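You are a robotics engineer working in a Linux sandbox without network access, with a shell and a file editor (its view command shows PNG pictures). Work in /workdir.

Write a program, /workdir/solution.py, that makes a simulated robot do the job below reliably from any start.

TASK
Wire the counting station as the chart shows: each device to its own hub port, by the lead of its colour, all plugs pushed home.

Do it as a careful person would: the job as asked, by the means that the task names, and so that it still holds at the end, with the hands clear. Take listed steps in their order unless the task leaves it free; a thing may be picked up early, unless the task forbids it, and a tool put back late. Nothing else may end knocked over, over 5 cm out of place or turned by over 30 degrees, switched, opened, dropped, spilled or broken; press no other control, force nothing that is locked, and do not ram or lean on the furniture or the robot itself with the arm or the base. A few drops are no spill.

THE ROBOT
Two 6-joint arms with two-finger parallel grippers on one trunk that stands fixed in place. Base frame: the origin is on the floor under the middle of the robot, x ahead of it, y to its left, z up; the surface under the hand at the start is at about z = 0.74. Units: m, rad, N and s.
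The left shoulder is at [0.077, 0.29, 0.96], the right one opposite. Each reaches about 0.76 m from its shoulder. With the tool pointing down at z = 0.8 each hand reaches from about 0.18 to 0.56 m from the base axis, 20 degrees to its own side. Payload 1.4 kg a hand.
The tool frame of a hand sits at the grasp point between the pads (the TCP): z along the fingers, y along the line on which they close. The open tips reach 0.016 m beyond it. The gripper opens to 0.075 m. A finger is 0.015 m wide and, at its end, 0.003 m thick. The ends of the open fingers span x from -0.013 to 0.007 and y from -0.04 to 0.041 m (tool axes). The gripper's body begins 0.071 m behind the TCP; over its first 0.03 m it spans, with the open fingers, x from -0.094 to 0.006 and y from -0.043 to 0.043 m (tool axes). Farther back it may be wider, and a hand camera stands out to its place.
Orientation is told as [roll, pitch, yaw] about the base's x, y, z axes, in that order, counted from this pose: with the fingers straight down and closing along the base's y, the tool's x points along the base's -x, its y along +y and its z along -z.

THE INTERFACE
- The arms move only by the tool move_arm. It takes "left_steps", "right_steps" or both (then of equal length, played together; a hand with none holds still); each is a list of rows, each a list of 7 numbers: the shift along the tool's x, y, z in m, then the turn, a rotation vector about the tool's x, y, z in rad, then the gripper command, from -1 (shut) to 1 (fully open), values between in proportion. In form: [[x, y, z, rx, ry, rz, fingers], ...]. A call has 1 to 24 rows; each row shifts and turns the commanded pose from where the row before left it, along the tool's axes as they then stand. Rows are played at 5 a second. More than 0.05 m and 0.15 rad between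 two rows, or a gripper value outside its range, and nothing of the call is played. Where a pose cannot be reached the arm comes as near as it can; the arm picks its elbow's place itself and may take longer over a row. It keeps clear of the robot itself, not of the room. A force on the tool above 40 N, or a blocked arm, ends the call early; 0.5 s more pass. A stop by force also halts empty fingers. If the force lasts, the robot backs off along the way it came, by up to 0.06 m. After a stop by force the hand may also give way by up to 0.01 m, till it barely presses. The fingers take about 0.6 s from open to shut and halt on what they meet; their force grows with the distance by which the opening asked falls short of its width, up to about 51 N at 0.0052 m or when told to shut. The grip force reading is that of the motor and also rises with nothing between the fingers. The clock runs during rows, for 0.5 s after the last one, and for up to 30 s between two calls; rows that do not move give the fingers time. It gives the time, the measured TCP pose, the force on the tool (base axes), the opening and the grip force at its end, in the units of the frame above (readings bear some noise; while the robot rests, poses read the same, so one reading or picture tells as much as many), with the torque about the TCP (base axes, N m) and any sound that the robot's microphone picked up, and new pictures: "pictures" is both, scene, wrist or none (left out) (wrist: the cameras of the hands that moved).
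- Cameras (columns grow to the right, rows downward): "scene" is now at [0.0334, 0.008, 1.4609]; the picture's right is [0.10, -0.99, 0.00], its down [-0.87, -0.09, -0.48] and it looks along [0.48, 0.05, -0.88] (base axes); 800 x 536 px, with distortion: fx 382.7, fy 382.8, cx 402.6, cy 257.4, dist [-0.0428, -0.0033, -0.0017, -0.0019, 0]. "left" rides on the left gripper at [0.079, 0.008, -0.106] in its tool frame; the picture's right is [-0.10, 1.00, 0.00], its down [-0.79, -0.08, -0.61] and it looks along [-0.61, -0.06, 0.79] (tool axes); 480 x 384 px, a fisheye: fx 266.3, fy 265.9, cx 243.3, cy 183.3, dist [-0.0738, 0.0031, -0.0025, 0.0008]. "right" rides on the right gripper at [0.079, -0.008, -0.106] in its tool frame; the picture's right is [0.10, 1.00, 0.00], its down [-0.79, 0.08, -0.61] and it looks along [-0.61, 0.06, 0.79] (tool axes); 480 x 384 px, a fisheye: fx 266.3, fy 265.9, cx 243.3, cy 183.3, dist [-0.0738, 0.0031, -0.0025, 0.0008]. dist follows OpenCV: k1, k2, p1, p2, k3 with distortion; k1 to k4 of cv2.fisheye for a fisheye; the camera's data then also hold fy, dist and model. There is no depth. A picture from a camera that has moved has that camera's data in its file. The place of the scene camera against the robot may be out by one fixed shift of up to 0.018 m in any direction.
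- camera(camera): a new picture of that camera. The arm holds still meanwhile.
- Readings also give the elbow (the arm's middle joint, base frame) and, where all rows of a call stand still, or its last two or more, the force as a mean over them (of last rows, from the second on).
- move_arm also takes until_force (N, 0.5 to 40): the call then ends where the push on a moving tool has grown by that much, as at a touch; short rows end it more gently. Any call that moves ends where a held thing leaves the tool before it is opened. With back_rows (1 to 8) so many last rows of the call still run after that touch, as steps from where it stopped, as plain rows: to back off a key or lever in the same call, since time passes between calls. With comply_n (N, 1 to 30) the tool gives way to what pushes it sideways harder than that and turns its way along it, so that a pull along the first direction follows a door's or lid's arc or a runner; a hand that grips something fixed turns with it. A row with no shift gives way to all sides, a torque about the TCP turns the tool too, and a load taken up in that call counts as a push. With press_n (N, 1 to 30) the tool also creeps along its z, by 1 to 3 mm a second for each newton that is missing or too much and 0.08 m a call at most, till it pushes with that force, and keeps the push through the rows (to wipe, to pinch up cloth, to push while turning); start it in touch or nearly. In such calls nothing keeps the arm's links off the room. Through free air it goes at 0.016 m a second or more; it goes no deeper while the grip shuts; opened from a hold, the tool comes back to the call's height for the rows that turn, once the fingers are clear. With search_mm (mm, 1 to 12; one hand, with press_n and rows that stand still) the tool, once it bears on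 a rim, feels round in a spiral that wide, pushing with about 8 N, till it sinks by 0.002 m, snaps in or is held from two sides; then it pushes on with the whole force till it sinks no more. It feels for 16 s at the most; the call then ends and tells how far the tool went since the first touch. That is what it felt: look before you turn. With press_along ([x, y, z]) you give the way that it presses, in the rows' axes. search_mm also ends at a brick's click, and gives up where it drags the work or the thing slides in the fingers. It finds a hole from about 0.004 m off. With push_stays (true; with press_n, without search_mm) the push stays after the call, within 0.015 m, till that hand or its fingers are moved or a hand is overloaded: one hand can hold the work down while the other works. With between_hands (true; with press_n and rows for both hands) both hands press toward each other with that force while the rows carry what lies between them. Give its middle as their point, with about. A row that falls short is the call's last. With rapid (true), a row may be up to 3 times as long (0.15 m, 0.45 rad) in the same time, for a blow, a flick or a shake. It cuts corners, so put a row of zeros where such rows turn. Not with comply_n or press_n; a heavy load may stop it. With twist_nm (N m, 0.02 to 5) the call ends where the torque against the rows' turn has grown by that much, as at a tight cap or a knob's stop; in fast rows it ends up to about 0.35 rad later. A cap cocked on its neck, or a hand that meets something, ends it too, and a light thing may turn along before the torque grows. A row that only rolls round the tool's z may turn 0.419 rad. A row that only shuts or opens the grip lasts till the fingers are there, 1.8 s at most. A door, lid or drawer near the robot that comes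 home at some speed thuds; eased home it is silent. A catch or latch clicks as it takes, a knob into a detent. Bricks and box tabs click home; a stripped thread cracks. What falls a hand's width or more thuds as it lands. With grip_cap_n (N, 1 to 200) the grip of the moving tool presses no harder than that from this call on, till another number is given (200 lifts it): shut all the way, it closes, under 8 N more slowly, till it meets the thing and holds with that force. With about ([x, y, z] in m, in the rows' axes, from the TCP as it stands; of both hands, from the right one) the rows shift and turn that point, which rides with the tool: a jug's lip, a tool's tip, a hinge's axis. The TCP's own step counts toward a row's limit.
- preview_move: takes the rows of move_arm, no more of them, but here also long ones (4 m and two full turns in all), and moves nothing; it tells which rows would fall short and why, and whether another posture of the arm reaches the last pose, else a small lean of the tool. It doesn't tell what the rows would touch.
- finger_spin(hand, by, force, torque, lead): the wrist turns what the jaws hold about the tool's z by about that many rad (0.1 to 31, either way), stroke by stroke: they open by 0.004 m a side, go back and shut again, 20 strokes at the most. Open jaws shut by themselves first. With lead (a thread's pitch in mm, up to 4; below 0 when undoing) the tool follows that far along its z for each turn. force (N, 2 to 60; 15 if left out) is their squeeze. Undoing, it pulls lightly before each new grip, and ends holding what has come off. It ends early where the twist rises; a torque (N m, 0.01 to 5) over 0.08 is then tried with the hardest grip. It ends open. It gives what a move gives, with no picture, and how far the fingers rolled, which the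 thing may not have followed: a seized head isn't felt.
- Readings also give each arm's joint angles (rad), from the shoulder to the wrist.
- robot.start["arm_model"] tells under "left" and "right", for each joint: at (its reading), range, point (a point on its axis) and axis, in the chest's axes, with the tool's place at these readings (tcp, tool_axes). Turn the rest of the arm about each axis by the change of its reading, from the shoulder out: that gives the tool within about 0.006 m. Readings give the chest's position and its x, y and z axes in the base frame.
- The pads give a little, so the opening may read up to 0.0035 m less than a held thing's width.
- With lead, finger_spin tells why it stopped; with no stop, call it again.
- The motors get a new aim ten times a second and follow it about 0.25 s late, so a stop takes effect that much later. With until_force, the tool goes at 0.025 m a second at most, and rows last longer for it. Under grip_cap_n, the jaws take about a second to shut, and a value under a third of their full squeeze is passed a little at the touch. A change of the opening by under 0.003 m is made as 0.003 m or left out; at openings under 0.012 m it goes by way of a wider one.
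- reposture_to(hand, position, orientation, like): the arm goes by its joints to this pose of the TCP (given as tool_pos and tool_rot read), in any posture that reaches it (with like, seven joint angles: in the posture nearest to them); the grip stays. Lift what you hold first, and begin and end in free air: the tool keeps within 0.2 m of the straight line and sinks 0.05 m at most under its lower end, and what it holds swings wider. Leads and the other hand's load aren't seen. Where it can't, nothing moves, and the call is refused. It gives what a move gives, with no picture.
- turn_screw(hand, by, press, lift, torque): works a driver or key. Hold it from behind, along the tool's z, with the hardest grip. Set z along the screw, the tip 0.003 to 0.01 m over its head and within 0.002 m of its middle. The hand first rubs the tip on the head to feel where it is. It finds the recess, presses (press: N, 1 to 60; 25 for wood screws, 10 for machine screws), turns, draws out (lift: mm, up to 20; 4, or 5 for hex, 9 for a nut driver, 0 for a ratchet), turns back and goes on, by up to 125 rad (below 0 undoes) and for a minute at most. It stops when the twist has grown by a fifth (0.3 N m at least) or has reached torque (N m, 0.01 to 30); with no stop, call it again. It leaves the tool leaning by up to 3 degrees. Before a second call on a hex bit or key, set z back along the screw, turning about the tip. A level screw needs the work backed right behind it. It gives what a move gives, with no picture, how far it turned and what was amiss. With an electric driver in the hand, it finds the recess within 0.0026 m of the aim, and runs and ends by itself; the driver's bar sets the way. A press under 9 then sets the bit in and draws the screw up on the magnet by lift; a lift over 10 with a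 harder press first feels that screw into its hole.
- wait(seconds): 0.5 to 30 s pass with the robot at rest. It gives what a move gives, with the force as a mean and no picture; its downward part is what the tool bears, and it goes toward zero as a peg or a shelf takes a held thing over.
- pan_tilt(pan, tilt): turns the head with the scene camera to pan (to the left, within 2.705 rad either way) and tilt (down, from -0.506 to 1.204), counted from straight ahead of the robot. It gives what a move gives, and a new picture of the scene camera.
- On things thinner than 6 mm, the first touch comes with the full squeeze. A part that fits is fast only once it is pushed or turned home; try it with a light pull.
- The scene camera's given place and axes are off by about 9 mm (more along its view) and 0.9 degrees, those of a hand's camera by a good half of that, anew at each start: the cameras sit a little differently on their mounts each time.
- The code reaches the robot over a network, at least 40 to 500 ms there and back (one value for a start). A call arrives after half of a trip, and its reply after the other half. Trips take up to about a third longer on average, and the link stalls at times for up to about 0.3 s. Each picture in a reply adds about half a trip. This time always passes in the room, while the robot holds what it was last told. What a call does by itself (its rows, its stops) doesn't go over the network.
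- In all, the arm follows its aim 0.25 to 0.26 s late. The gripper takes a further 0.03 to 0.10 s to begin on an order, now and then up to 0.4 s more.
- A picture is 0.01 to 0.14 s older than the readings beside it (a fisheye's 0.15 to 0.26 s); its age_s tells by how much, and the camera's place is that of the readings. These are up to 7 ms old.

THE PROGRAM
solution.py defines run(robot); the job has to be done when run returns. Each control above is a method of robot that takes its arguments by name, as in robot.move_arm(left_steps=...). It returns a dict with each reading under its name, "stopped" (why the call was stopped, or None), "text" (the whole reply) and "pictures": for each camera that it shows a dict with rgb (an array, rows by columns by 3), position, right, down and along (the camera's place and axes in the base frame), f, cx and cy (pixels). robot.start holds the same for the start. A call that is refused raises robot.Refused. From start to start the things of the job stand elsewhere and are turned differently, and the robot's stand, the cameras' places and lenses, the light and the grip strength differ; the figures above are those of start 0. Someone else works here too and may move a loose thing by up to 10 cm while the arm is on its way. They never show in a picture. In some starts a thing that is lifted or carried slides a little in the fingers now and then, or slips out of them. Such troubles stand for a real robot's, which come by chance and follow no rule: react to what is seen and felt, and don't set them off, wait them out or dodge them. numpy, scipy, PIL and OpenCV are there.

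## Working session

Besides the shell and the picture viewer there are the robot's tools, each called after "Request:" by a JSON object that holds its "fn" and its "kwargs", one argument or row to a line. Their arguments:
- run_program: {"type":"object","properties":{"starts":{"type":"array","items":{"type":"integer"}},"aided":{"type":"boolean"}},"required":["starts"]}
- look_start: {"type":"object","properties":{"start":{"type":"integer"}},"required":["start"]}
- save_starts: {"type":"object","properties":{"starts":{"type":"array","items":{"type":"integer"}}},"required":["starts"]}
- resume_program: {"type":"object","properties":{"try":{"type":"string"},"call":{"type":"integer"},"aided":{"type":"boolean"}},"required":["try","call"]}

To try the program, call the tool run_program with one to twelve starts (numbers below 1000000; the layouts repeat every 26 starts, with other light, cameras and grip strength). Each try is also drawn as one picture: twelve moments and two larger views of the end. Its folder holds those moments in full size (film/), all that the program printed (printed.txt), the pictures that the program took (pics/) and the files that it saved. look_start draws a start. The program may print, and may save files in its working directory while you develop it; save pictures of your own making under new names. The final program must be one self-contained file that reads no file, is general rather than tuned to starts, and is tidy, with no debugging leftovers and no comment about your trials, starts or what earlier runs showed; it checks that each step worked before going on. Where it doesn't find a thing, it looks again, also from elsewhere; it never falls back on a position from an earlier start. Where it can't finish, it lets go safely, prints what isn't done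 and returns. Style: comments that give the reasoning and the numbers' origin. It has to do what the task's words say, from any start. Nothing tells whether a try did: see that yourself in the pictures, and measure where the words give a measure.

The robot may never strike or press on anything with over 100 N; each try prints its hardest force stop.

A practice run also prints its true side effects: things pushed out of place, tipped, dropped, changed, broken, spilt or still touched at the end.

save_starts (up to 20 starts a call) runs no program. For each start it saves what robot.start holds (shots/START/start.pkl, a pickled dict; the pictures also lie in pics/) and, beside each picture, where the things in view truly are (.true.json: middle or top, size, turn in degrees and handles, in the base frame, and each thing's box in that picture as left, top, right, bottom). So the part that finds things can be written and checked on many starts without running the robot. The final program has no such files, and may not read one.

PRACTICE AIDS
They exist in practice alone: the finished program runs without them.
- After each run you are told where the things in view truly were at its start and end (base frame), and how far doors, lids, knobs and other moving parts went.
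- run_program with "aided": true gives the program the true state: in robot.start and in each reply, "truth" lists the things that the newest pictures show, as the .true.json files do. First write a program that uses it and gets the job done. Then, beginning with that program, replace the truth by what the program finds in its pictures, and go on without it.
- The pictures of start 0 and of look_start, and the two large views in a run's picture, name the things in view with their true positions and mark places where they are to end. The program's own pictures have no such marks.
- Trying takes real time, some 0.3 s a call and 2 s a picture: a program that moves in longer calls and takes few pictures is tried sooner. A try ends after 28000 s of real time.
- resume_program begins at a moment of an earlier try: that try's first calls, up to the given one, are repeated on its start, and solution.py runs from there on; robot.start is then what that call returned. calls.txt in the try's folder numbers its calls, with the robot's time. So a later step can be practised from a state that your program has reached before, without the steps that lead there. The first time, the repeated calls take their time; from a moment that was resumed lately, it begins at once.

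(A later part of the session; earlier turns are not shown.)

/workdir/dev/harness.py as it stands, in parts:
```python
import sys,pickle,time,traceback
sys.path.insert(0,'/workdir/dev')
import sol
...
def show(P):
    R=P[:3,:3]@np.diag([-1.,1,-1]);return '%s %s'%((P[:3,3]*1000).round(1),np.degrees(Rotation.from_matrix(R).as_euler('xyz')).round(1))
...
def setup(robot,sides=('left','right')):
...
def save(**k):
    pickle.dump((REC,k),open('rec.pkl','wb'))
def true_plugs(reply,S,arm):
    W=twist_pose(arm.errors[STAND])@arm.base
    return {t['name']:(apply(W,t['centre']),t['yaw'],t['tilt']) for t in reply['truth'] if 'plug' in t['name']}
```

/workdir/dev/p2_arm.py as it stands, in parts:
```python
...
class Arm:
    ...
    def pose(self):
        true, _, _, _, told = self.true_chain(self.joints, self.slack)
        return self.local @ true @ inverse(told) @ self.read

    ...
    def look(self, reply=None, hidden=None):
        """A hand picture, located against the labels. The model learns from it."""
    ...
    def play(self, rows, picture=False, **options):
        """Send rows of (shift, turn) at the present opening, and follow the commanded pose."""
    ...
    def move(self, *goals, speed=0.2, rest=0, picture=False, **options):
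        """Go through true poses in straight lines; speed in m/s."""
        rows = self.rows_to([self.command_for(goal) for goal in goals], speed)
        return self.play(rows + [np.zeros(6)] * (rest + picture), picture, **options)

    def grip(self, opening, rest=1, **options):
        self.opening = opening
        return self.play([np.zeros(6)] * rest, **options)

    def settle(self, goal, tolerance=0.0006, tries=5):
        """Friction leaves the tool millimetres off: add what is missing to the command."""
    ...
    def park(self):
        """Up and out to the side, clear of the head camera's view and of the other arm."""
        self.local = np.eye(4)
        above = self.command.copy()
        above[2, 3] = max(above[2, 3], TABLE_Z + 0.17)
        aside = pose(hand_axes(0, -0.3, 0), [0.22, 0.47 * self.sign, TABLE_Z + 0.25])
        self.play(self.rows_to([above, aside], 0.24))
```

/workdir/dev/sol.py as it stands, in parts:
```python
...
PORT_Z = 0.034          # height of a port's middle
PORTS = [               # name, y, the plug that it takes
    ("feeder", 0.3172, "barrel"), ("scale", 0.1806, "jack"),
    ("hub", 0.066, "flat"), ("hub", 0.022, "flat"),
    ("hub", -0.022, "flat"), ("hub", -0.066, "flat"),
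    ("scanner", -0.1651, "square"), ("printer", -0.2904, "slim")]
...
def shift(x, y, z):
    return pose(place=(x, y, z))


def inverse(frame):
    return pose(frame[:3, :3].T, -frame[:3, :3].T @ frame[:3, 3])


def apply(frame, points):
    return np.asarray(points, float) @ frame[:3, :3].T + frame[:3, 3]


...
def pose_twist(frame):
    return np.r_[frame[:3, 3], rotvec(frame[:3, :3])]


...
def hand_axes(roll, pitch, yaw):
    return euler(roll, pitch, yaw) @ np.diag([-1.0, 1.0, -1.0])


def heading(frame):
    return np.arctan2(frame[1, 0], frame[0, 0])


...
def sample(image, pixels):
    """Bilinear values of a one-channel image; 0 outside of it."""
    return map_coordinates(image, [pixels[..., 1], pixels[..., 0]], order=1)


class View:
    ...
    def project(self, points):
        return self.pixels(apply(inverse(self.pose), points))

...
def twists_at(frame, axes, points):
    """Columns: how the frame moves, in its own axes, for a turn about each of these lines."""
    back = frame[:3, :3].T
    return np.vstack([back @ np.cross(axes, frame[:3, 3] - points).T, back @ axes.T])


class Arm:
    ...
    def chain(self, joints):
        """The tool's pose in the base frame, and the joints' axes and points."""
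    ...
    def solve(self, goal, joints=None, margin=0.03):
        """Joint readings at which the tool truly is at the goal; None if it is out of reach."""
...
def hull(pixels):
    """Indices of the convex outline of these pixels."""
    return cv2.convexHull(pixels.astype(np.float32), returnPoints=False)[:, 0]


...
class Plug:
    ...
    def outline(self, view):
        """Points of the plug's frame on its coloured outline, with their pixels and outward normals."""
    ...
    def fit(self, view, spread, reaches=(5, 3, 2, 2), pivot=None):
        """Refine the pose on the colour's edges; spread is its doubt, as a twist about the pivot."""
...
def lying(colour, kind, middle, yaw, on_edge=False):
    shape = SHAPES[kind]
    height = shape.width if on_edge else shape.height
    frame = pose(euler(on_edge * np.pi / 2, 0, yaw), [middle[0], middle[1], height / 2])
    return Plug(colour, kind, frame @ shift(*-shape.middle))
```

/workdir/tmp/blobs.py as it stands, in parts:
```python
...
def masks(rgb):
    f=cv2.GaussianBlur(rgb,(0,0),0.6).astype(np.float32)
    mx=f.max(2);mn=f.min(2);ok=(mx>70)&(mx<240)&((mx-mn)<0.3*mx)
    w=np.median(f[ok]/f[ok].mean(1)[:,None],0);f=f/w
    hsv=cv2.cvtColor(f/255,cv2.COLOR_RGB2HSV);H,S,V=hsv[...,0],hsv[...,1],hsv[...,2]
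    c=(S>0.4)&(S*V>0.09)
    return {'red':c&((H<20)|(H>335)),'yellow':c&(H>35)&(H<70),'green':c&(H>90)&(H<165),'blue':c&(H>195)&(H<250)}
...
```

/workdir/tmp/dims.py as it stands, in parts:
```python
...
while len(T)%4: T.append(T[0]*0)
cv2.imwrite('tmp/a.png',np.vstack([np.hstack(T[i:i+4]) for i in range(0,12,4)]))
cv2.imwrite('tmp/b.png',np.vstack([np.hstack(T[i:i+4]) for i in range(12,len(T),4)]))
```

Request:
{"fn": "run_program", "kwargs": {
  "starts": [1,2],
  "aided": true
}}

```text
start 1: the program ran to its end; ended at 199 s after 183 calls; force stops 0; side effects: none; picture: runs/008_start1/film.png
truly, at the start (base frame, m): green lead middle [0.523, 0.374, 0.742]; green flat plug middle [0.384, 0.393, 0.745], turned 72.0 degrees; green barrel plug middle [0.399, 0.439, 0.745], turned 72.0 degrees; blue lead middle [0.329, -0.183, 0.742]; blue flat plug middle [0.299, -0.093, 0.745], turned 4.0 degrees; blue jack plug middle [0.346, -0.087, 0.745], turned 4.0 degrees; red lead middle [0.375, 0.154, 0.742]; red flat plug middle [0.342, 0.068, 0.745], turned 144.0 degrees; red square plug middle [0.302, 0.094, 0.746], turned 144.0 degrees; yellow lead middle [0.5, -0.469, 0.742]; yellow flat plug middle [0.37, -0.5, 0.745], turned 93.0 degrees; yellow slim plug middle [0.369, -0.452, 0.744], turned 93.0 degrees
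truly, at the end (base frame, m): green lead middle [0.523, 0.374, 0.742]; green flat plug middle [0.384, 0.393, 0.745], turned 72.0 degrees; green barrel plug middle [0.399, 0.439, 0.745], turned 72.0 degrees; blue lead middle [0.329, -0.183, 0.742]; blue flat plug middle [0.299, -0.093, 0.745], turned 4.0 degrees; blue jack plug middle [0.346, -0.087, 0.745], turned 4.0 degrees; red lead middle [0.375, 0.154, 0.742]; red flat plug middle [0.342, 0.068, 0.745], turned 144.0 degrees; red square plug middle [0.302, 0.094, 0.746], turned 144.0 degrees; yellow lead middle [0.5, -0.469, 0.742]; yellow flat plug middle [0.37, -0.5, 0.745], turned 93.0 degrees; yellow slim plug middle [0.369, -0.452, 0.744], turned 93.0 degrees; blank block middle [0.378, -0.641, 0.75], turned -13.0 degrees; figure five block middle [0.436, -0.641, 0.752], turned -84.0 degrees; letter f block middle [0.376, -0.699, 0.752], turned -78.0 degrees; letter r block middle [0.439, -0.694, 0.752], turned -76.0 degrees
219.3 -466.9  987.5] [ -0.  -16.7   0.1] lag [-0.9  2.5 -1.4] F [-1.3  0.6 -0.9] w 0.0751 
  8.0 l [-130.3  143.1  131.7] [  0.  -28.2 -11.6] lag [-1.2  1.8  1.7] F [-0.4  0.9 -0.4] w 0.0751 
  look 4 left marks 349 local [-0.  0.  0. -0. -0. -0.]
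  10.1 l [-129.1  217.6   71.8] [  0.2 -31.8 -51.8] lag [ 1.4 -1.   1.8] F [-0.4 -0.3  1.2] w 0.0751 
  look 6 left marks 264 local [ 0.1  0.1 -0.1 -0.6  0.3 -1.7]
  12.4 l [-68.1  51.4  51. ] [ -0.3 -37.3   0.1] lag [0.8 0.1 1. ] F [-0.4  0.5 -0.2] w 0.0751 
  look 8 left marks 279 local [ 0.  -0.8  0.   3.4  0.3  0.9]
  14.5 l [-119.2    1.5   61.5] [ -0.4 -23.1  45.8] lag [0.8 1.5 1.5] F [-1.1  0.6 -0.2] w 0.0751 
  look 10 left marks 214 local [ 0.1 -0.   0.   0.2 -0.6  0.9]
  16.8 l [-112.9   59.5  103.3] [ 0.6 -5.6  0.1] lag [-1.7  0.7 -6.7] F [-0.2  0.4 -0.8] w 0.0751 
  look 12 left marks 276 local [-0.   0.1  0.2 -1.5 -0.7  1.8]
tips [[[316.4, 147.8], [316.3, 147.3]], [[171.4, 159.6], [171.6, 159.6]]] [[316.38258338 147.55200724]
 [171.51504498 159.58594373]]
[ 0.42 -0.2  -0.    0.07  0.59  3.63  0.    1.13  0.19  5.76  6.05  0.02  0.14] [ 0.5  0.2  4.  -4.8 -4.2 -0.3 -1.5  4.1  2.7  2.8  0.5 -8.5]
  19.8 l [-241.   504.8  252.1] [ -0.8 -16.    4.1] lag [-1.3 -2.5 -0.7] F [-1.2 -0.2 -0.6] w 0.0751 
  22.4 r [-130.3 -144.4  130.4] [  0.1 -28.1  11.3] lag [-1.  -3.1  0.4] F [-0.9 -0.6  0. ] w 0.0751 
  look 15 right marks 279 local [ 0.   0.  -0.   0.  -0.  -0.1]
  24.4 r [-129.4 -219.    70.7] [ -0.4 -31.7  52.1] lag [ 0.8 -0.2  0.7] F [-0.2  1.3 -0.1] w 0.0751 
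  look 17 right marks 261 local [-0.1 -0.3 -0.1  1.2 -0.   1.1]
  26.6 r [-71.4 -52.   51.1] [  0.4 -37.6  -0.4] lag [-2.3 -0.8  1.2] F [-1.1 -0.5  0.8] w 0.0751 
  look 19 right marks 313 local [ 0.3  0.   0.  -0.4  0.9 -1. ]
  28.7 r [-118.9   -2.2   59.5] [  0.1 -23.2 -45.6] lag [ 1.1 -2.3 -0.5] F [-0.4 -0.9 -0.3] w 0.0751 
  look 21 right marks 200 local [ 0.2  0.   0.  -0.4  0.4 -0.8]
  31.0 r [-112.7  -60.   108.5] [-0.5 -5.7  0.1] lag [-2.  -1.1 -1.6] F [-1.2  0.5  0.3] w 0.0751 
  look 23 right marks 250 local [-0.2 -0.1 -0.1  0.6 -1.1 -1.2]
tips [[[318.0, 159.9], [318.0, 159.6], [318.1, 159.8]], [[175.9, 145.3], [176.1, 145.2]]] [[318.01821419 159.74555788]
 [175.99273119 145.28751719]]
[-0.56  0.29 -0.01  1.06 -0.8  -4.19  0.    0.79  0.15  3.49  4.61  0.04  0.13] [ -3.2   1.9   2.1   1.9   6.9 -11.1  -2.3   3.5   2.9  -3.3   0.2 -11.7]
  33.8 r [-235.3 -427.2  251.7] [ -0.  -16.6   4.3] lag [-1.7 -0.6  0.2] F [-0.7  0.4 -1.1] w 0.0751

start 2: the program ran to its end; ended at 240 s after 183 calls; force stops 0; side effects: none; picture: runs/008_start2/film.png
truly, at the start (base frame, m): green lead middle [0.492, 0.402, 0.742]; green flat plug middle [0.383, 0.317, 0.745], turned 80.0 degrees; green barrel plug middle [0.391, 0.364, 0.745], turned 80.0 degrees; blue lead middle [0.373, -0.084, 0.742]; blue flat plug middle [0.307, -0.016, 0.745], turned 29.0 degrees; blue jack plug middle [0.348, 0.01, 0.745], turned 29.0 degrees; red lead middle [0.379, 0.167, 0.742]; red flat plug middle [0.349, 0.081, 0.745], turned 145.0 degrees; red square plug middle [0.308, 0.107, 0.746], turned 145.0 degrees; yellow lead middle [0.463, -0.378, 0.742]; yellow flat plug middle [0.354, -0.44, 0.745], turned 123.0 degrees; yellow slim plug middle [0.329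, -0.399, 0.744], turned 123.0 degrees; wiring chart middle [0.71, 0.078, 0.873], turned -107.0 degrees
truly, at the end (base frame, m): green lead middle [0.492, 0.402, 0.742]; green flat plug middle [0.383, 0.317, 0.745], turned 80.0 degrees; green barrel plug middle [0.391, 0.364, 0.745], turned 80.0 degrees; blue lead middle [0.373, -0.084, 0.742]; blue flat plug middle [0.307, -0.016, 0.745], turned 29.0 degrees; blue jack plug middle [0.348, 0.01, 0.745], turned 29.0 degrees; red lead middle [0.379, 0.167, 0.742]; red flat plug middle [0.349, 0.081, 0.745], turned 145.0 degrees; red square plug middle [0.308, 0.107, 0.746], turned 145.0 degrees; yellow lead middle [0.463, -0.378, 0.742]; yellow flat plug middle [0.354, -0.44, 0.745], turned 123.0 degrees; yellow slim plug middle [0.329, -0.399, 0.744], turned 123.0 degrees; blank block middle [0.378, -0.591, 0.75], turned -13.0 degrees; letter f block middle [0.376, -0.649, 0.752], turned -78.0 degrees; figure five block middle [0.436, -0.591, 0.752], turned -84.0 degrees; figure seven block middle [0.374, -0.707, 0.752], turned -87.0 degrees
 218.8 -467.8  986.1] [  0.2 -16.3  -0.3] lag [-1.4  1.6 -2.8] F [-0.3  0.2 -0.5] w 0.0751 
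  8.7 l [-130.3  144.5  130.3] [ -0.  -28.4 -10.9] lag [-1.2  3.2  0.3] F [-0.8  0.8 -0.3] w 0.0751 
  look 4 left marks 325 local [-0.   0.  -0.  -0.   0.1  0. ]
  11.1 l [-129.   218.4   71.9] [  0.5 -31.7 -51.9] lag [ 1.4 -0.3  1.9] F [-0.4 -0.9 -1.1] w 0.0751 
  look 6 left marks 254 local [ 0.1  0.  -0.1 -0.6  0.4 -1.5]
  13.6 l [-69.8  53.   51.3] [ -0.4 -37.4   0.3] lag [-0.7  1.7  1.4] F [-0.2  0.2 -0.5] w 0.0751 
  look 8 left marks 268 local [ 0.2 -0.1 -0.   0.9  0.9  1.3]
  16.3 l [-118.2    1.3   61. ] [ -0.2 -23.1  45.7] lag [1.9 1.4 1. ] F [0.1 0.4 1.1] w 0.0751 
  look 10 left marks 222 local [ 0.2 -0.1 -0.   0.5  0.2  0.8]
  18.9 l [-112.6   59.4  106.6] [ 0.6 -5.7 -0.2] lag [-1.7  0.5 -3.5] F [-0.2  0.3 -0.2] w 0.0751 
  look 12 left marks 263 local [-0.   0.1  0.1 -1.1 -0.4  1.9]
tips [[[317.6, 137.7], [317.0, 136.8]], [[177.1, 149.6], [177.2, 149.6]]] [[317.2733568  137.26798621]
 [177.13857121 149.61309875]]
[-0.36  0.07  0.32  1.5   1.09 -1.88  0.    0.83  0.1   3.76  4.98  0.05  0.16] [ -1.4   6.6  -0.1   0.5  -5.5   3.4  16.7 -21.8   4.    2.8   1.1  10. ]
  22.2 l [-236.7  453.   251.1] [  0.1 -14.7  -2. ] lag [ 0.2 -1.  -0.8] F [-0.  -0.6  0.6] w 0.0751 
  25.2 r [-132.6 -144.3  128.9] [ -0.1 -28.3  11.3] lag [-3.2 -3.  -1.2] F [-0.4 -0.5  0.3] w 0.0751 
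  look 15 right marks 349 local [-0.   0.  -0.  -0.1 -0.1  0.1]
  27.6 r [-129.2 -217.5   71.6] [ -0.3 -31.5  51.6] lag [1.3 1.  1.5] F [-0.5  0.7 -0.1] w 0.0751 
  look 17 right marks 257 local [ 0.1 -0.2 -0.2  1.3  0.9  0.2]
  30.2 r [-69.1 -53.2  51. ] [  0.4 -37.2  -0.5] lag [-0.3 -1.6  0.9] F [-0.9 -1.9  0.5] w 0.0751 
  look 19 right marks 304 local [ 0.3  0.1 -0.1 -1.3  1.2 -1.1]
  32.6 r [-118.1   -1.9   61.5] [  0.2 -23.3 -45.7] lag [ 1.9 -1.9  1.5] F [ 0.7 -1.1  0.6] w 0.0751 
  look 21 right marks 196 local [ 0.3 -0.  -0.1 -0.3 -0.4 -1.4]
  35.1 r [-112.3  -58.4  106.9] [-0.5 -5.5  0.2] lag [-1.1  0.4 -2.9] F [ 0.1 -0.  -0.9] w 0.0751 
  look 23 right marks 256 local [ 0.2 -0.1 -0.   0.4  0.8 -0.7]
tips [[[315.7, 157.5], [315.9, 157.4]], [[174.3, 146.9], [174.6, 146.7]]] [[315.77781473 157.45900527]
 [174.48103611 146.78917528]]
[ 0.15 -0.02  0.4  -4.89 -1.    2.81  0.    0.77  0.24  1.21  5.49 -0.05  0.12] [ -2.3   2.6   0.6   3.9   7.1   7.6  -1.5 -21.9   5.3  -5.7   2.2  11.3]
  38.5 r [-240.4 -491.1  256. ] [ -2.2 -20.4  -2.2] lag [-0.8  0.6 -1.3] F [-0.3  0.3 -0.8] w 0.0751
```

```bash
cd /workdir; cat > tmp/lag.py <<'EOF'
import sys,pickle; sys.path.insert(0,'/workdir/dev')
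from sol import *
np.set_printoptions(linewidth=200,suppress=True)
import matplotlib; matplotlib.use('Agg'); import matplotlib.pyplot as plt
fig,ax=plt.subplots(4,6,figsize=(20,12))
row=0
for run in ('008_start1','008_start2'):
  REC,k=pickle.load(open('runs/%s/rec.pkl'%run,'rb'))
  class R: start=k['start']
  for side in ('left','right'):
    a=Arm(R,side,None);D=[];last=None
    for r in REC:
        if r['kind']=='move' and r['side']==side:
            t,axes,pts=a.chain(r['joints'])
            J=twists_at(t,axes,pts)
            lag=np.linalg.solve(J,pose_twist(inverse(r['read'])@r['command']))
            if last is not None: D.append((r['joints']-last,lag,pose_twist(inverse(t)@r['read'])))
            last=r['joints']
    D=np.array(D)*1000
    print(run,side,D[:,2].mean(0).round(1),D[:,2].std(0).round(2))
    for j in range(6):
        ax[row,j].plot(np.clip(D[:,0,j],-40,40),D[:,1,j],'.');ax[row,j].grid();ax[row,j].set_title('%s %s j%d'%(run,side,j))
    row+=1
plt.tight_layout();plt.savefig('tmp/a.png',dpi=80)
EOF
python3 tmp/lag.py
```

```text
Traceback (most recent call last):
  File "/workdir/tmp/lag.py", line 4, in <module>
    import matplotlib; matplotlib.use('Agg'); import matplotlib.pyplot as plt
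    ^^^^^^^^^^^^^^^^^
ModuleNotFoundError: No module named 'matplotlib'
```

View /workdir/tmp/a.png

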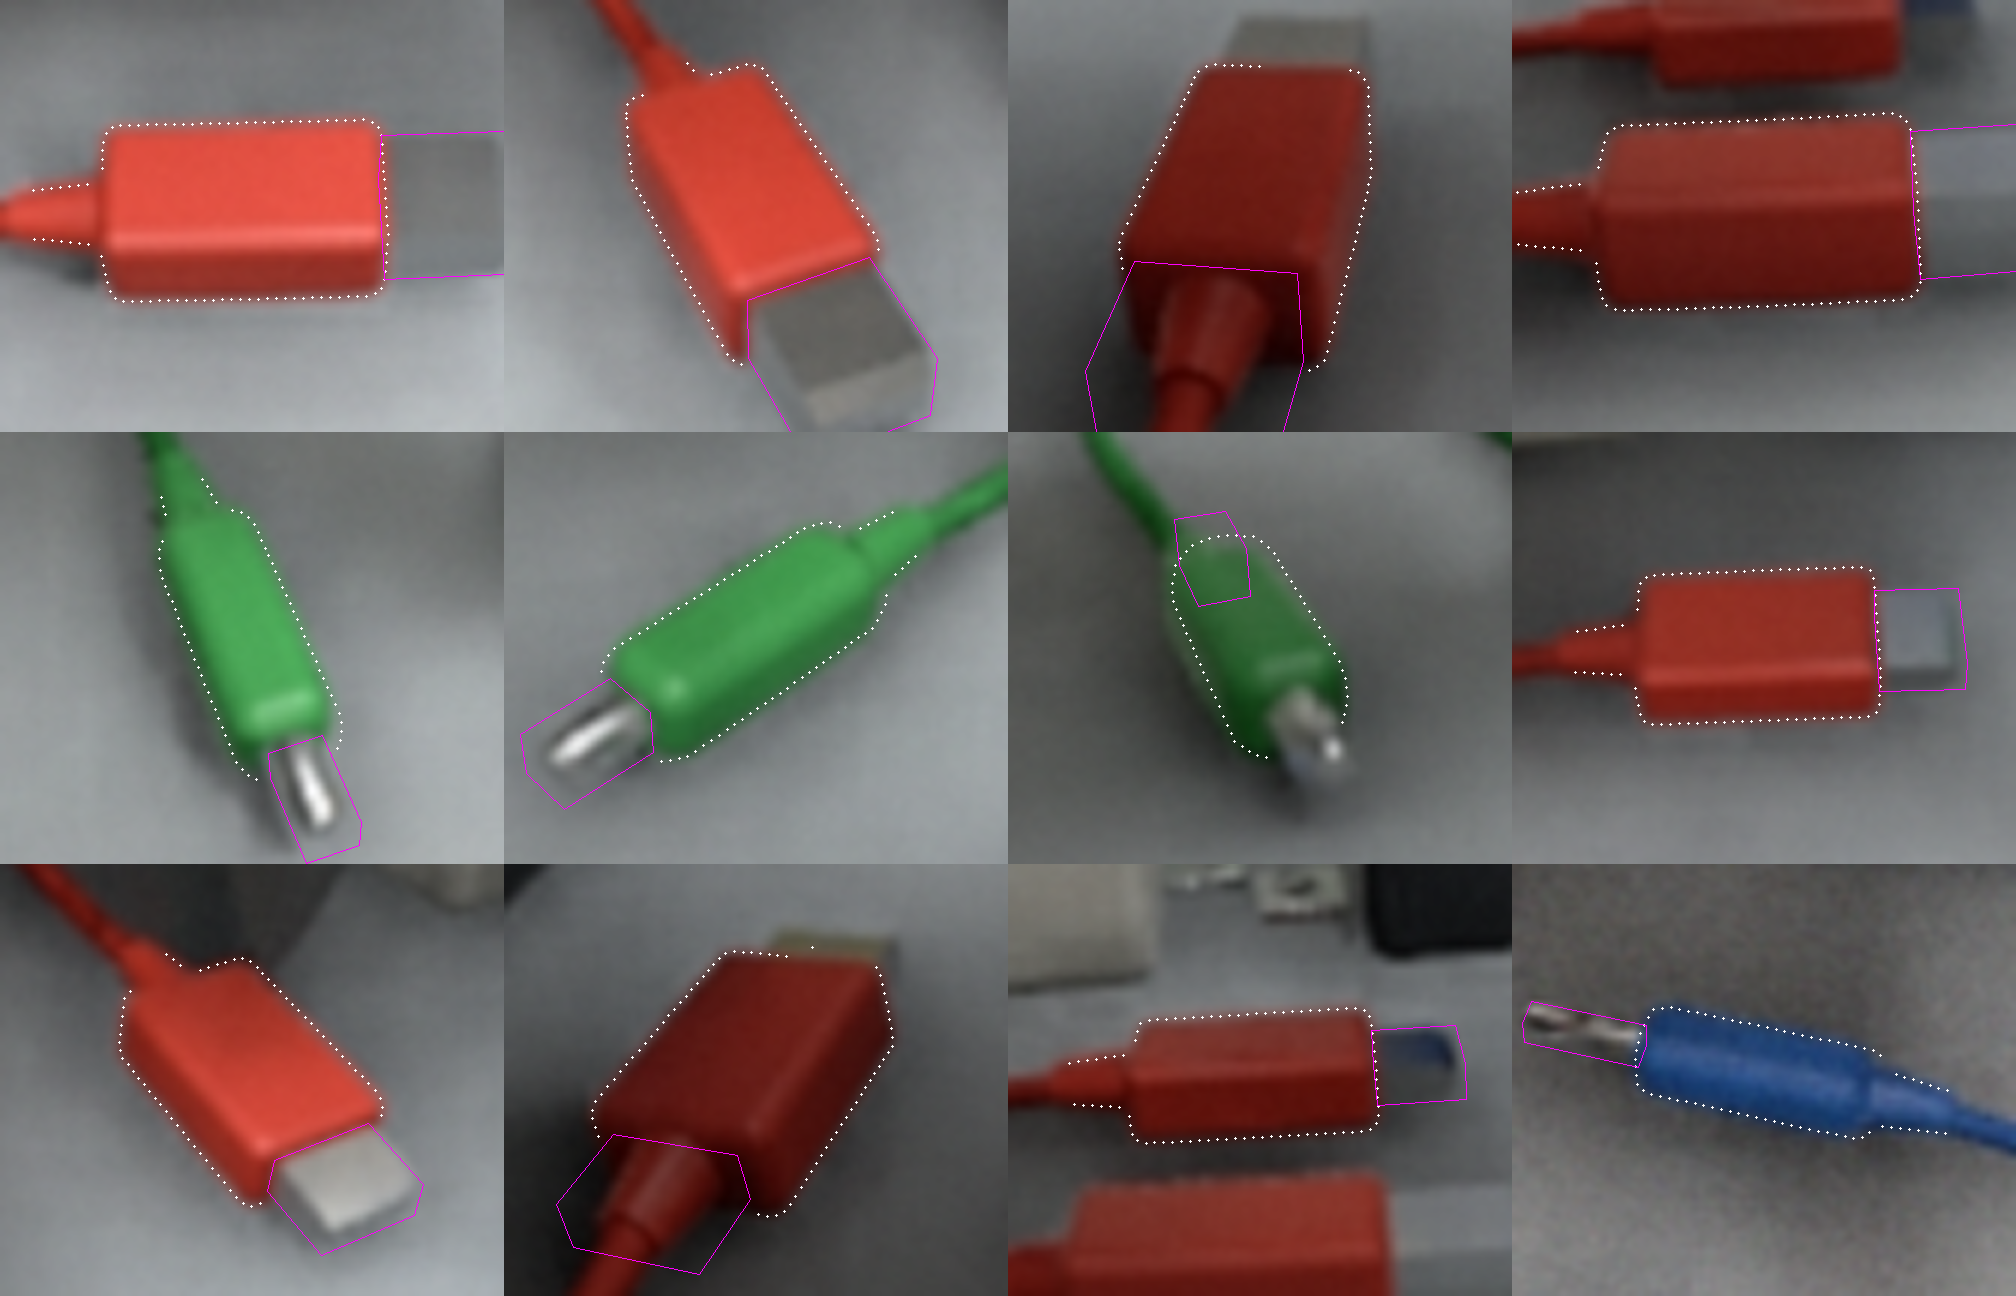

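```bash
cd /workdir; python3 - <<'EOF'
s=open('tmp/lag.py').read()
s=s.replace("import matplotlib; matplotlib.use('Agg'); import matplotlib.pyplot as plt\nfig,ax=plt.subplots(4,6,figsize=(20,12))","IM=np.full((4*260,6*260,3),255,np.uint8)")
s=s.replace("        ax[row,j].plot(np.clip(D[:,0,j],-40,40),D[:,1,j],'.');ax[row,j].grid();ax[row,j].set_title('%s %s j%d'%(run,side,j))","""        cx,cy=j*260+130,row*260+130
        for g in range(-20,21,10): cv2.line(IM,(cx-120,cy+g*6),(cx+120,cy+g*6),(200,200,200) if g else (0,0,0))
        cv2.line(IM,(cx,cy-120),(cx,cy+120),(0,0,0))
        for u,w in zip(np.clip(D[:,0,j],-40,40),np.clip(D[:,1,j],-21,21)): cv2.circle(IM,(int(cx+u*3),int(cy-w*6)),2,(200,0,0),-1)""")
s=s.replace("plt.tight_layout();plt.savefig('tmp/a.png',dpi=80)","cv2.imwrite('tmp/a.png',IM)")
open('tmp/lag.py','w').write(s)
EOF
python3 tmp/lag.py
```

```text
008_start1 left [-0.1 -0.2  0.1  0.   0.  -0.2] [0.35 0.28 0.21 0.92 1.01 0.96]
008_start1 right [-0.1 -0.2 -0.   0.1  0.1 -0.1] [0.4  0.32 0.19 1.06 1.14 0.87]
008_start2 left [ 0.  -0.1 -0.2  0.1 -0.1 -0.1] [0.4  0.29 0.17 1.15 1.2  0.95]
008_start2 right [ 0.2 -0.1 -0.1  0.   0.1 -0.1] [0.35 0.24 0.21 1.01 0.93 0.89]
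```

View /workdir/tmp/a.png

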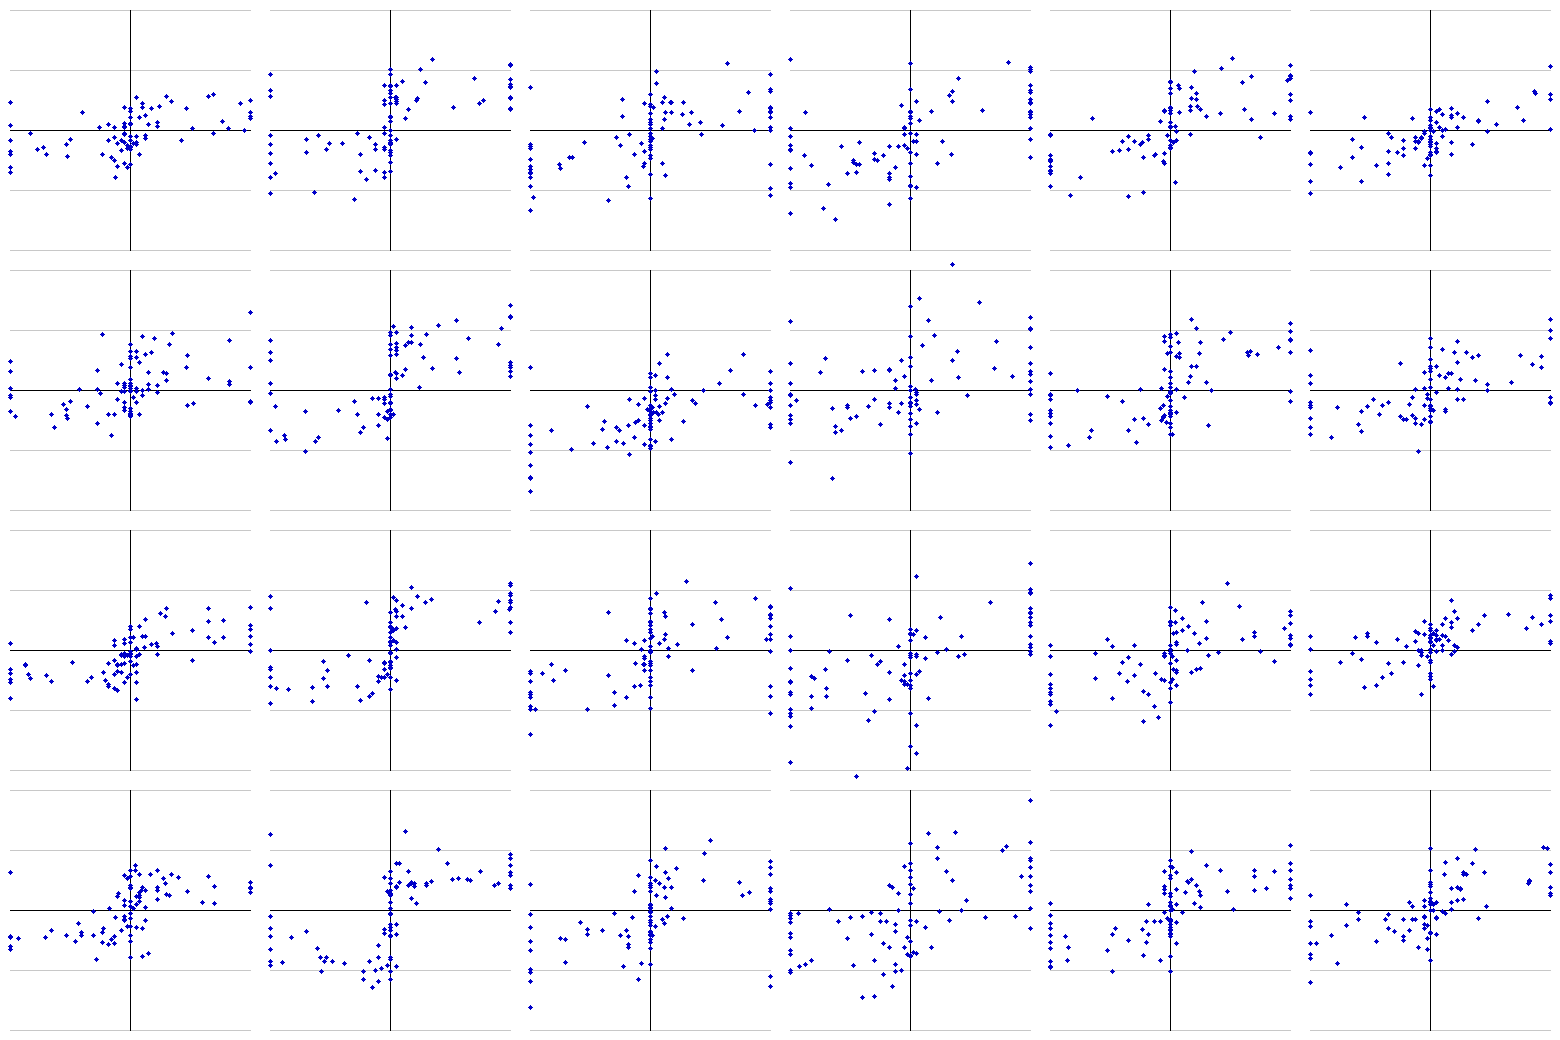

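```bash
cd /workdir; cat >> dev/harness.py <<'EOF'
NIMG=[0]
def overlay(view,plugs,name,centre=None,Z=5,W=130,H=110,pts=None):
    u=view.project(plugs[0].middle if centre is None else centre)
    x0,y0=int(u[0]-W/2),int(u[1]-H/2)
    im=cv2.getRectSubPix(view.lens['rgb'],(W,H),(x0+(W-1)/2,y0+(H-1)/2))
    im=cv2.resize(im[:,:,::-1],None,fx=Z,fy=Z,interpolation=cv2.INTER_CUBIC)
    f=lambda px:((px-[x0,y0]+0.5)*Z-0.5)
    for p in plugs:
        for q in f(p.outline(view)[1]): cv2.circle(im,tuple(np.round(q).astype(int)),1,(255,255,255),-1)
        m=view.project(apply(p.frame,p.shape.metal));cv2.polylines(im,[np.round(f(m[hull(m)])).astype(np.int32)],True,(255,0,255),1)
    if pts is not None:
        for q in f(view.project(pts)): cv2.circle(im,tuple(np.round(q).astype(int)),2,(0,255,255),-1)
    im=np.ascontiguousarray(im[::-1,::-1]) if view.lens['model']=='fisheye' else im
    cv2.putText(im,'%d %s'%(NIMG[0],name),(5,18),0,0.6,(0,255,255),2)
    cv2.imwrite('ov_%03d.jpg'%NIMG[0],im);NIMG[0]+=1
def showp(P):
    return '%s %s'%((P[:3,3]*1000).round(1),np.degrees(Rotation.from_matrix(P[:3,:3]).as_euler('xyz')).round(1))
EOF
cat > tmp/sheet.py <<'EOF'
import sys,glob,cv2,numpy as np
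d=sys.argv[1];a=int(sys.argv[2]) if len(sys.argv)>2 else 0;b=int(sys.argv[3]) if len(sys.argv)>3 else a+12
n=int(sys.argv[4]) if len(sys.argv)>4 else 4
F=sorted(glob.glob('/workdir/runs/%s/ov_*.jpg'%d))[a:b]
w=1600//n;h=w*11//13
T=[cv2.resize(cv2.imread(f),(w,h),interpolation=cv2.INTER_AREA) for f in F]
while len(T)%n: T.append(T[0]*0)
cv2.imwrite('/workdir/tmp/a.png',np.vstack([np.hstack(T[i:i+n]) for i in range(0,len(T),n)]))
EOF
cat > solution.py <<'EOF'
import sys; sys.path.insert(0,'/workdir/dev')
from harness import *
import harness
PITCH=-0.65
def coarse(v,p,R=18):
    bb=None
    pts=np.r_[p.shape.body[::3]*[0.9,.8,.8]+[-.0014,0,0],p.shape.cone*[1,.5,.5]]
    for dx in np.arange(-R,R+1,1.5):
        for dy in np.arange(-R,R+1,1.5):
            q=shift(dx/1000,dy/1000,0)@p.frame
            s=sample(v.masks[p.colour],v.project(apply(q,pts))).sum()
            if bb is None or s>bb[0]: bb=(s,q)
    p.frame=bb[1]
def run(robot):
  try:
    harness.VERB=False
    arms,S,v=setup(robot)
    harness.VERB=True
    for h,name,y0,port in (('left','red flat plug',-90,5),('right','blue flat plug',90,2)):
        a=arms[h];r=robot.camera(camera='scene');c,yaw,_=true_plugs(r,S,a)[name]
        yaw=np.radians(yaw+90)-heading(S.frame)
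        if np.cos(yaw-np.radians(y0))<0: yaw+=np.pi
        col,kind,_=name.split();p=lying(col,kind,c,yaw)
        def grasp(p):
            R=hand_axes(0,PITCH,heading(p.frame));tip=apply(p.frame,[-0.020,0,0]);tip[2]=0.001
            return pose(R,tip-R@[0.005,0,0.016])
        a.opening=0.04
        G=grasp(p);vv=a.look(a.move(shift(0,0,0.1)@G,shift(0,0,0.03)@G,picture=True));coarse(vv,p);p.fit(vv,[.005,.005,.001,.01,.01,.1],(6,4,3,2,2));print('plug',showp(p.frame),p.match);overlay(vv,[p],'hover')
        G=grasp(p);a.move(shift(0,0,0.012)@G,speed=0.1);a.settle(shift(0,0,0.012)@G,0.001,3);vv=a.look();p.fit(vv,[.003,.003,.001,.01,.01,.1]);print('plug',showp(p.frame),p.match);overlay(vv,[p],'low')
        G=grasp(p);print('G',show(G));a.move(shift(0,0,-0.002)@G,speed=0.04);vv=a.look();p.fit(vv,[.003,.003,.001,.01,.01,.1]);print('plug',showp(p.frame),p.match);overlay(vv,[p],'down')
        r=a.grip(0,picture=True,rest=2);vv=a.look(r);p.fit(vv,[.003,.003,.001,.03,.03,.1]);print('plug',showp(p.frame),p.match);overlay(vv,[p],'shut')
        held=inverse(a.pose)@p.frame;print('held',showp(held))
        vv=a.look(a.move(shift(0,0,0.035)@G,speed=0.08,picture=True));p.frame=a.pose@held;p.fit(vv,[.001,.001,.001,.03,.1,.03]);overlay(vv,[p],'lift');held=inverse(a.pose)@p.frame;print('held',showp(held),p.match)
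        T=shift(0,PORTS[port][1],PORT_Z)
        for off,dz in ((0.05,-0.005),(0.02,0),(0.013,0),(0.013,0)):
            goal=shift(-off,0,dz)@T@inverse(held)
            a.move(goal,speed=0.1);a.settle(goal,0.0007,4);vv=a.look();p.frame=a.pose@held
            if off>0.03: p.fit(vv,[.001,.001,.001,.03,.1,.03]);held=inverse(a.pose)@p.frame;print('held',showp(held),p.match)
            print('plug-port',showp(inverse(T)@p.frame));overlay(vv,[p],'off %g'%off,pts=apply(T,[[0,y*.0065,z*.00275] for y in (1,-1) for z in (1,-1)]))
        way=a.pose[:3,:3].T@[1,0,0]
        r=a.play([np.zeros(6)]*10,picture=True,press_n=20,search_mm=4,press_along=way.tolist());print(r['text'][-600:])
        vv=a.look(r);p.frame=a.pose@held;print('plug-port',showp(inverse(T)@p.frame));overlay(vv,[p],'pressed')
        r=a.grip(0.026,picture=True,rest=2);vv=a.look(r);p.frame=T;overlay(vv,[p],'open')
        vv=a.look(a.move(shift(-0.01,0,0.03)@a.pose,speed=0.05,picture=True));overlay(vv,[p],'up')
        a.move(shift(-0.03,0,0.06)@a.pose);a.park()
    robot.camera(camera='scene')
  finally:
    save(start={k:v for k,v in robot.start.items() if k!='pictures'})
EOF
```

```text
(no output)
```

Request:
{"fn": "run_program", "kwargs": {
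  "starts": [3],
  "aided": true
}}

```text
start 3: the program crashed; ended at 156 s after 90 calls; force stops 0; side effects: none; picture: runs/009_start3/film.png
truly, at the start (base frame, m): green lead middle [0.515, 0.461, 0.742]; green flat plug middle [0.387, 0.405, 0.745], turned 104.0 degrees; green barrel plug middle [0.376, 0.452, 0.745], turned 104.0 degrees; blue lead middle [0.372, -0.198, 0.742]; blue flat plug middle [0.365, -0.103, 0.745], turned -10.0 degrees; blue jack plug middle [0.413, -0.11, 0.745], turned -10.0 degrees; red lead middle [0.398, 0.213, 0.742]; red flat plug middle [0.415, 0.123, 0.745], turned 176.0 degrees; red square plug middle [0.367, 0.125, 0.746], turned 176.0 degrees; yellow lead middle [0.55, -0.385, 0.742]; yellow flat plug middle [0.436, -0.454, 0.745], turned 111.0 degrees; yellow slim plug middle [0.42, -0.409, 0.744], turned 111.0 degrees; blank block middle [0.378, -0.591, 0.75], turned -13.0 degrees; figure five block middle [0.436, -0.591, 0.752], turned -84.0 degrees; letter f block middle [0.376, -0.649, 0.752], turned -78.0 degrees; letter r block middle [0.439, -0.644, 0.752], turned -76.0 degrees
truly, at the end (base frame, m): green lead middle [0.515, 0.461, 0.742]; green flat plug middle [0.387, 0.405, 0.745], turned 104.0 degrees; green barrel plug middle [0.376, 0.452, 0.745], turned 104.0 degrees; blue lead middle [0.342, 0.021, 0.742]; blue flat plug middle [0.436, 0.086, 0.745], turned -73.0 degrees; blue jack plug middle [0.41, -0.079, 0.745], turned -135.0 degrees; red lead middle [0.361, 0.0, 0.742]; red flat plug middle [0.439, -0.038, 0.745], turned -131.0 degrees; red square plug middle [0.429, -0.066, 0.746], turned -120.0 degrees; yellow lead middle [0.55, -0.385, 0.742]; yellow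 flat plug middle [0.436, -0.454, 0.745], turned 111.0 degrees; yellow slim plug middle [0.42, -0.409, 0.744], turned 111.0 degrees; blank block middle [0.378, -0.591, 0.75], turned -13.0 degrees; figure five block middle [0.436, -0.591, 0.752], turned -84.0 degrees; letter f block middle [0.376, -0.649, 0.752], turned -78.0 degrees; letter e block middle [0.501, -0.591, 0.752], turned -84.0 degrees
0.0158 
  look 101 right marks 257 local [ 0.4  0.2 -0.3 -1.   1.2 -2.2]
plug-port [-13.   -0.7   0.9] [-0.3  0.2  0.1]
  147.9 r [-25.5  73.5  50.8] [ -3.1 -19.    3.2] lag [ 5.6 -1.3 -4.1] F [-10.2  -0.3   5. ] w 0.0158  left_mean force=[-0.02, -0.3, -0.15] right_mean force=[-8.94, -1.45, 2.07] the right tool went since the first touch=[0.0027, 0.0, 0.0]
tool_pos: [0.4343, 0.0843, 0.7953]
right_tool_rot: [-0.005, -0.321, 0.038]
right_force: [-10.2, -0.3, 5.0]
right_mean force: [-8.94, -1.45, 2.07]
right_ft_torque: [-0.03, 0.07, -0.1]
right_width: 0.0158
right_finger_force: 51.9
right_joint angles: [0.813, 1.159, 0.0, 0.759, 0.995, 1.798, 0.75]
right_elbow: [0.2401, -0.11, 1.0662]
right joints allow a turn about the tool's z of: [1.222, -0.698]
the right tool went since the first touch: [0.0027, 0.0, 0.0]
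chest position: [-0.0003, -0.0001, 0.96]
chest axes: [[1.0, 0.0, 0.0003], [0.0, 1.0, 0.0], [-0.0003, 0.0, 1.0]]
head pan, tilt: [0.049, 0.99]
  look 103 right marks 264 local [ 3.2  1.8 -2.  -2.9  6.1 -8.3]
plug-port [-13.    5.   -3.1] [-2.1 12.9  5. ]
  149.4 r [-20.   77.1  52.3] [ -2.8 -20.9   2.5] lag [9.3 1.8 1. ] F [-8.9 -1.2  3.8] w 0.0258  left_mean force=[0.11, -0.44, -0.02] right_mean force=[-9.85, -1.14, 2.76]
  look 105 right marks 266 local [ 2.4  1.4 -1.6 -2.7  5.1 -7.2]
  151.3 r [-16.2  73.3  55.5] [ -3.4 -23.3   1.6] lag [ 11.4  -0.9 -26.9] F [-7.3 -1.7 -3.1] w 0.0258 
  look 107 right marks 263 local [  4.5   3.4  -1.4  -5.1   7.  -12.7]
  152.4 r [  2.8  78.5 119.2] [  1.3 -35.3  -4.4] lag [52.1  2.   5.7] F [2.  1.9 1.5] w 0.0258 
  155.6 r [-176.  -308.5  175.8] [  1.6 -30.9  -6.2] lag [ 62.4 173.  -76.5] F [ 0.5  0.4 -0.5] w 0.0258  right hand out of reach, approached as far as the arm can=row 12 (row 12: the arm would meet the robot's body; short by 0.037 m and 0.0 rad)
Traceback (most recent call last):
  File "solution.py", line 45, in run
    a.move(shift(-0.03,0,0.06)@a.pose);a.park()
                                       ~~~~~~^^
  File "/workdir/dev/sol.py", line 548, in park
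    self.play(self.rows_to([above, aside], 0.24))
    ~~~~~~~~~^^^^^^^^^^^^^^^^^^^^^^^^^^^^^^^^^^^^
  File "/workdir/dev/sol.py", line 501, in play
    raise Trouble(f"the {self.side} arm fell short")
sol.Trouble: the right arm fell short
```

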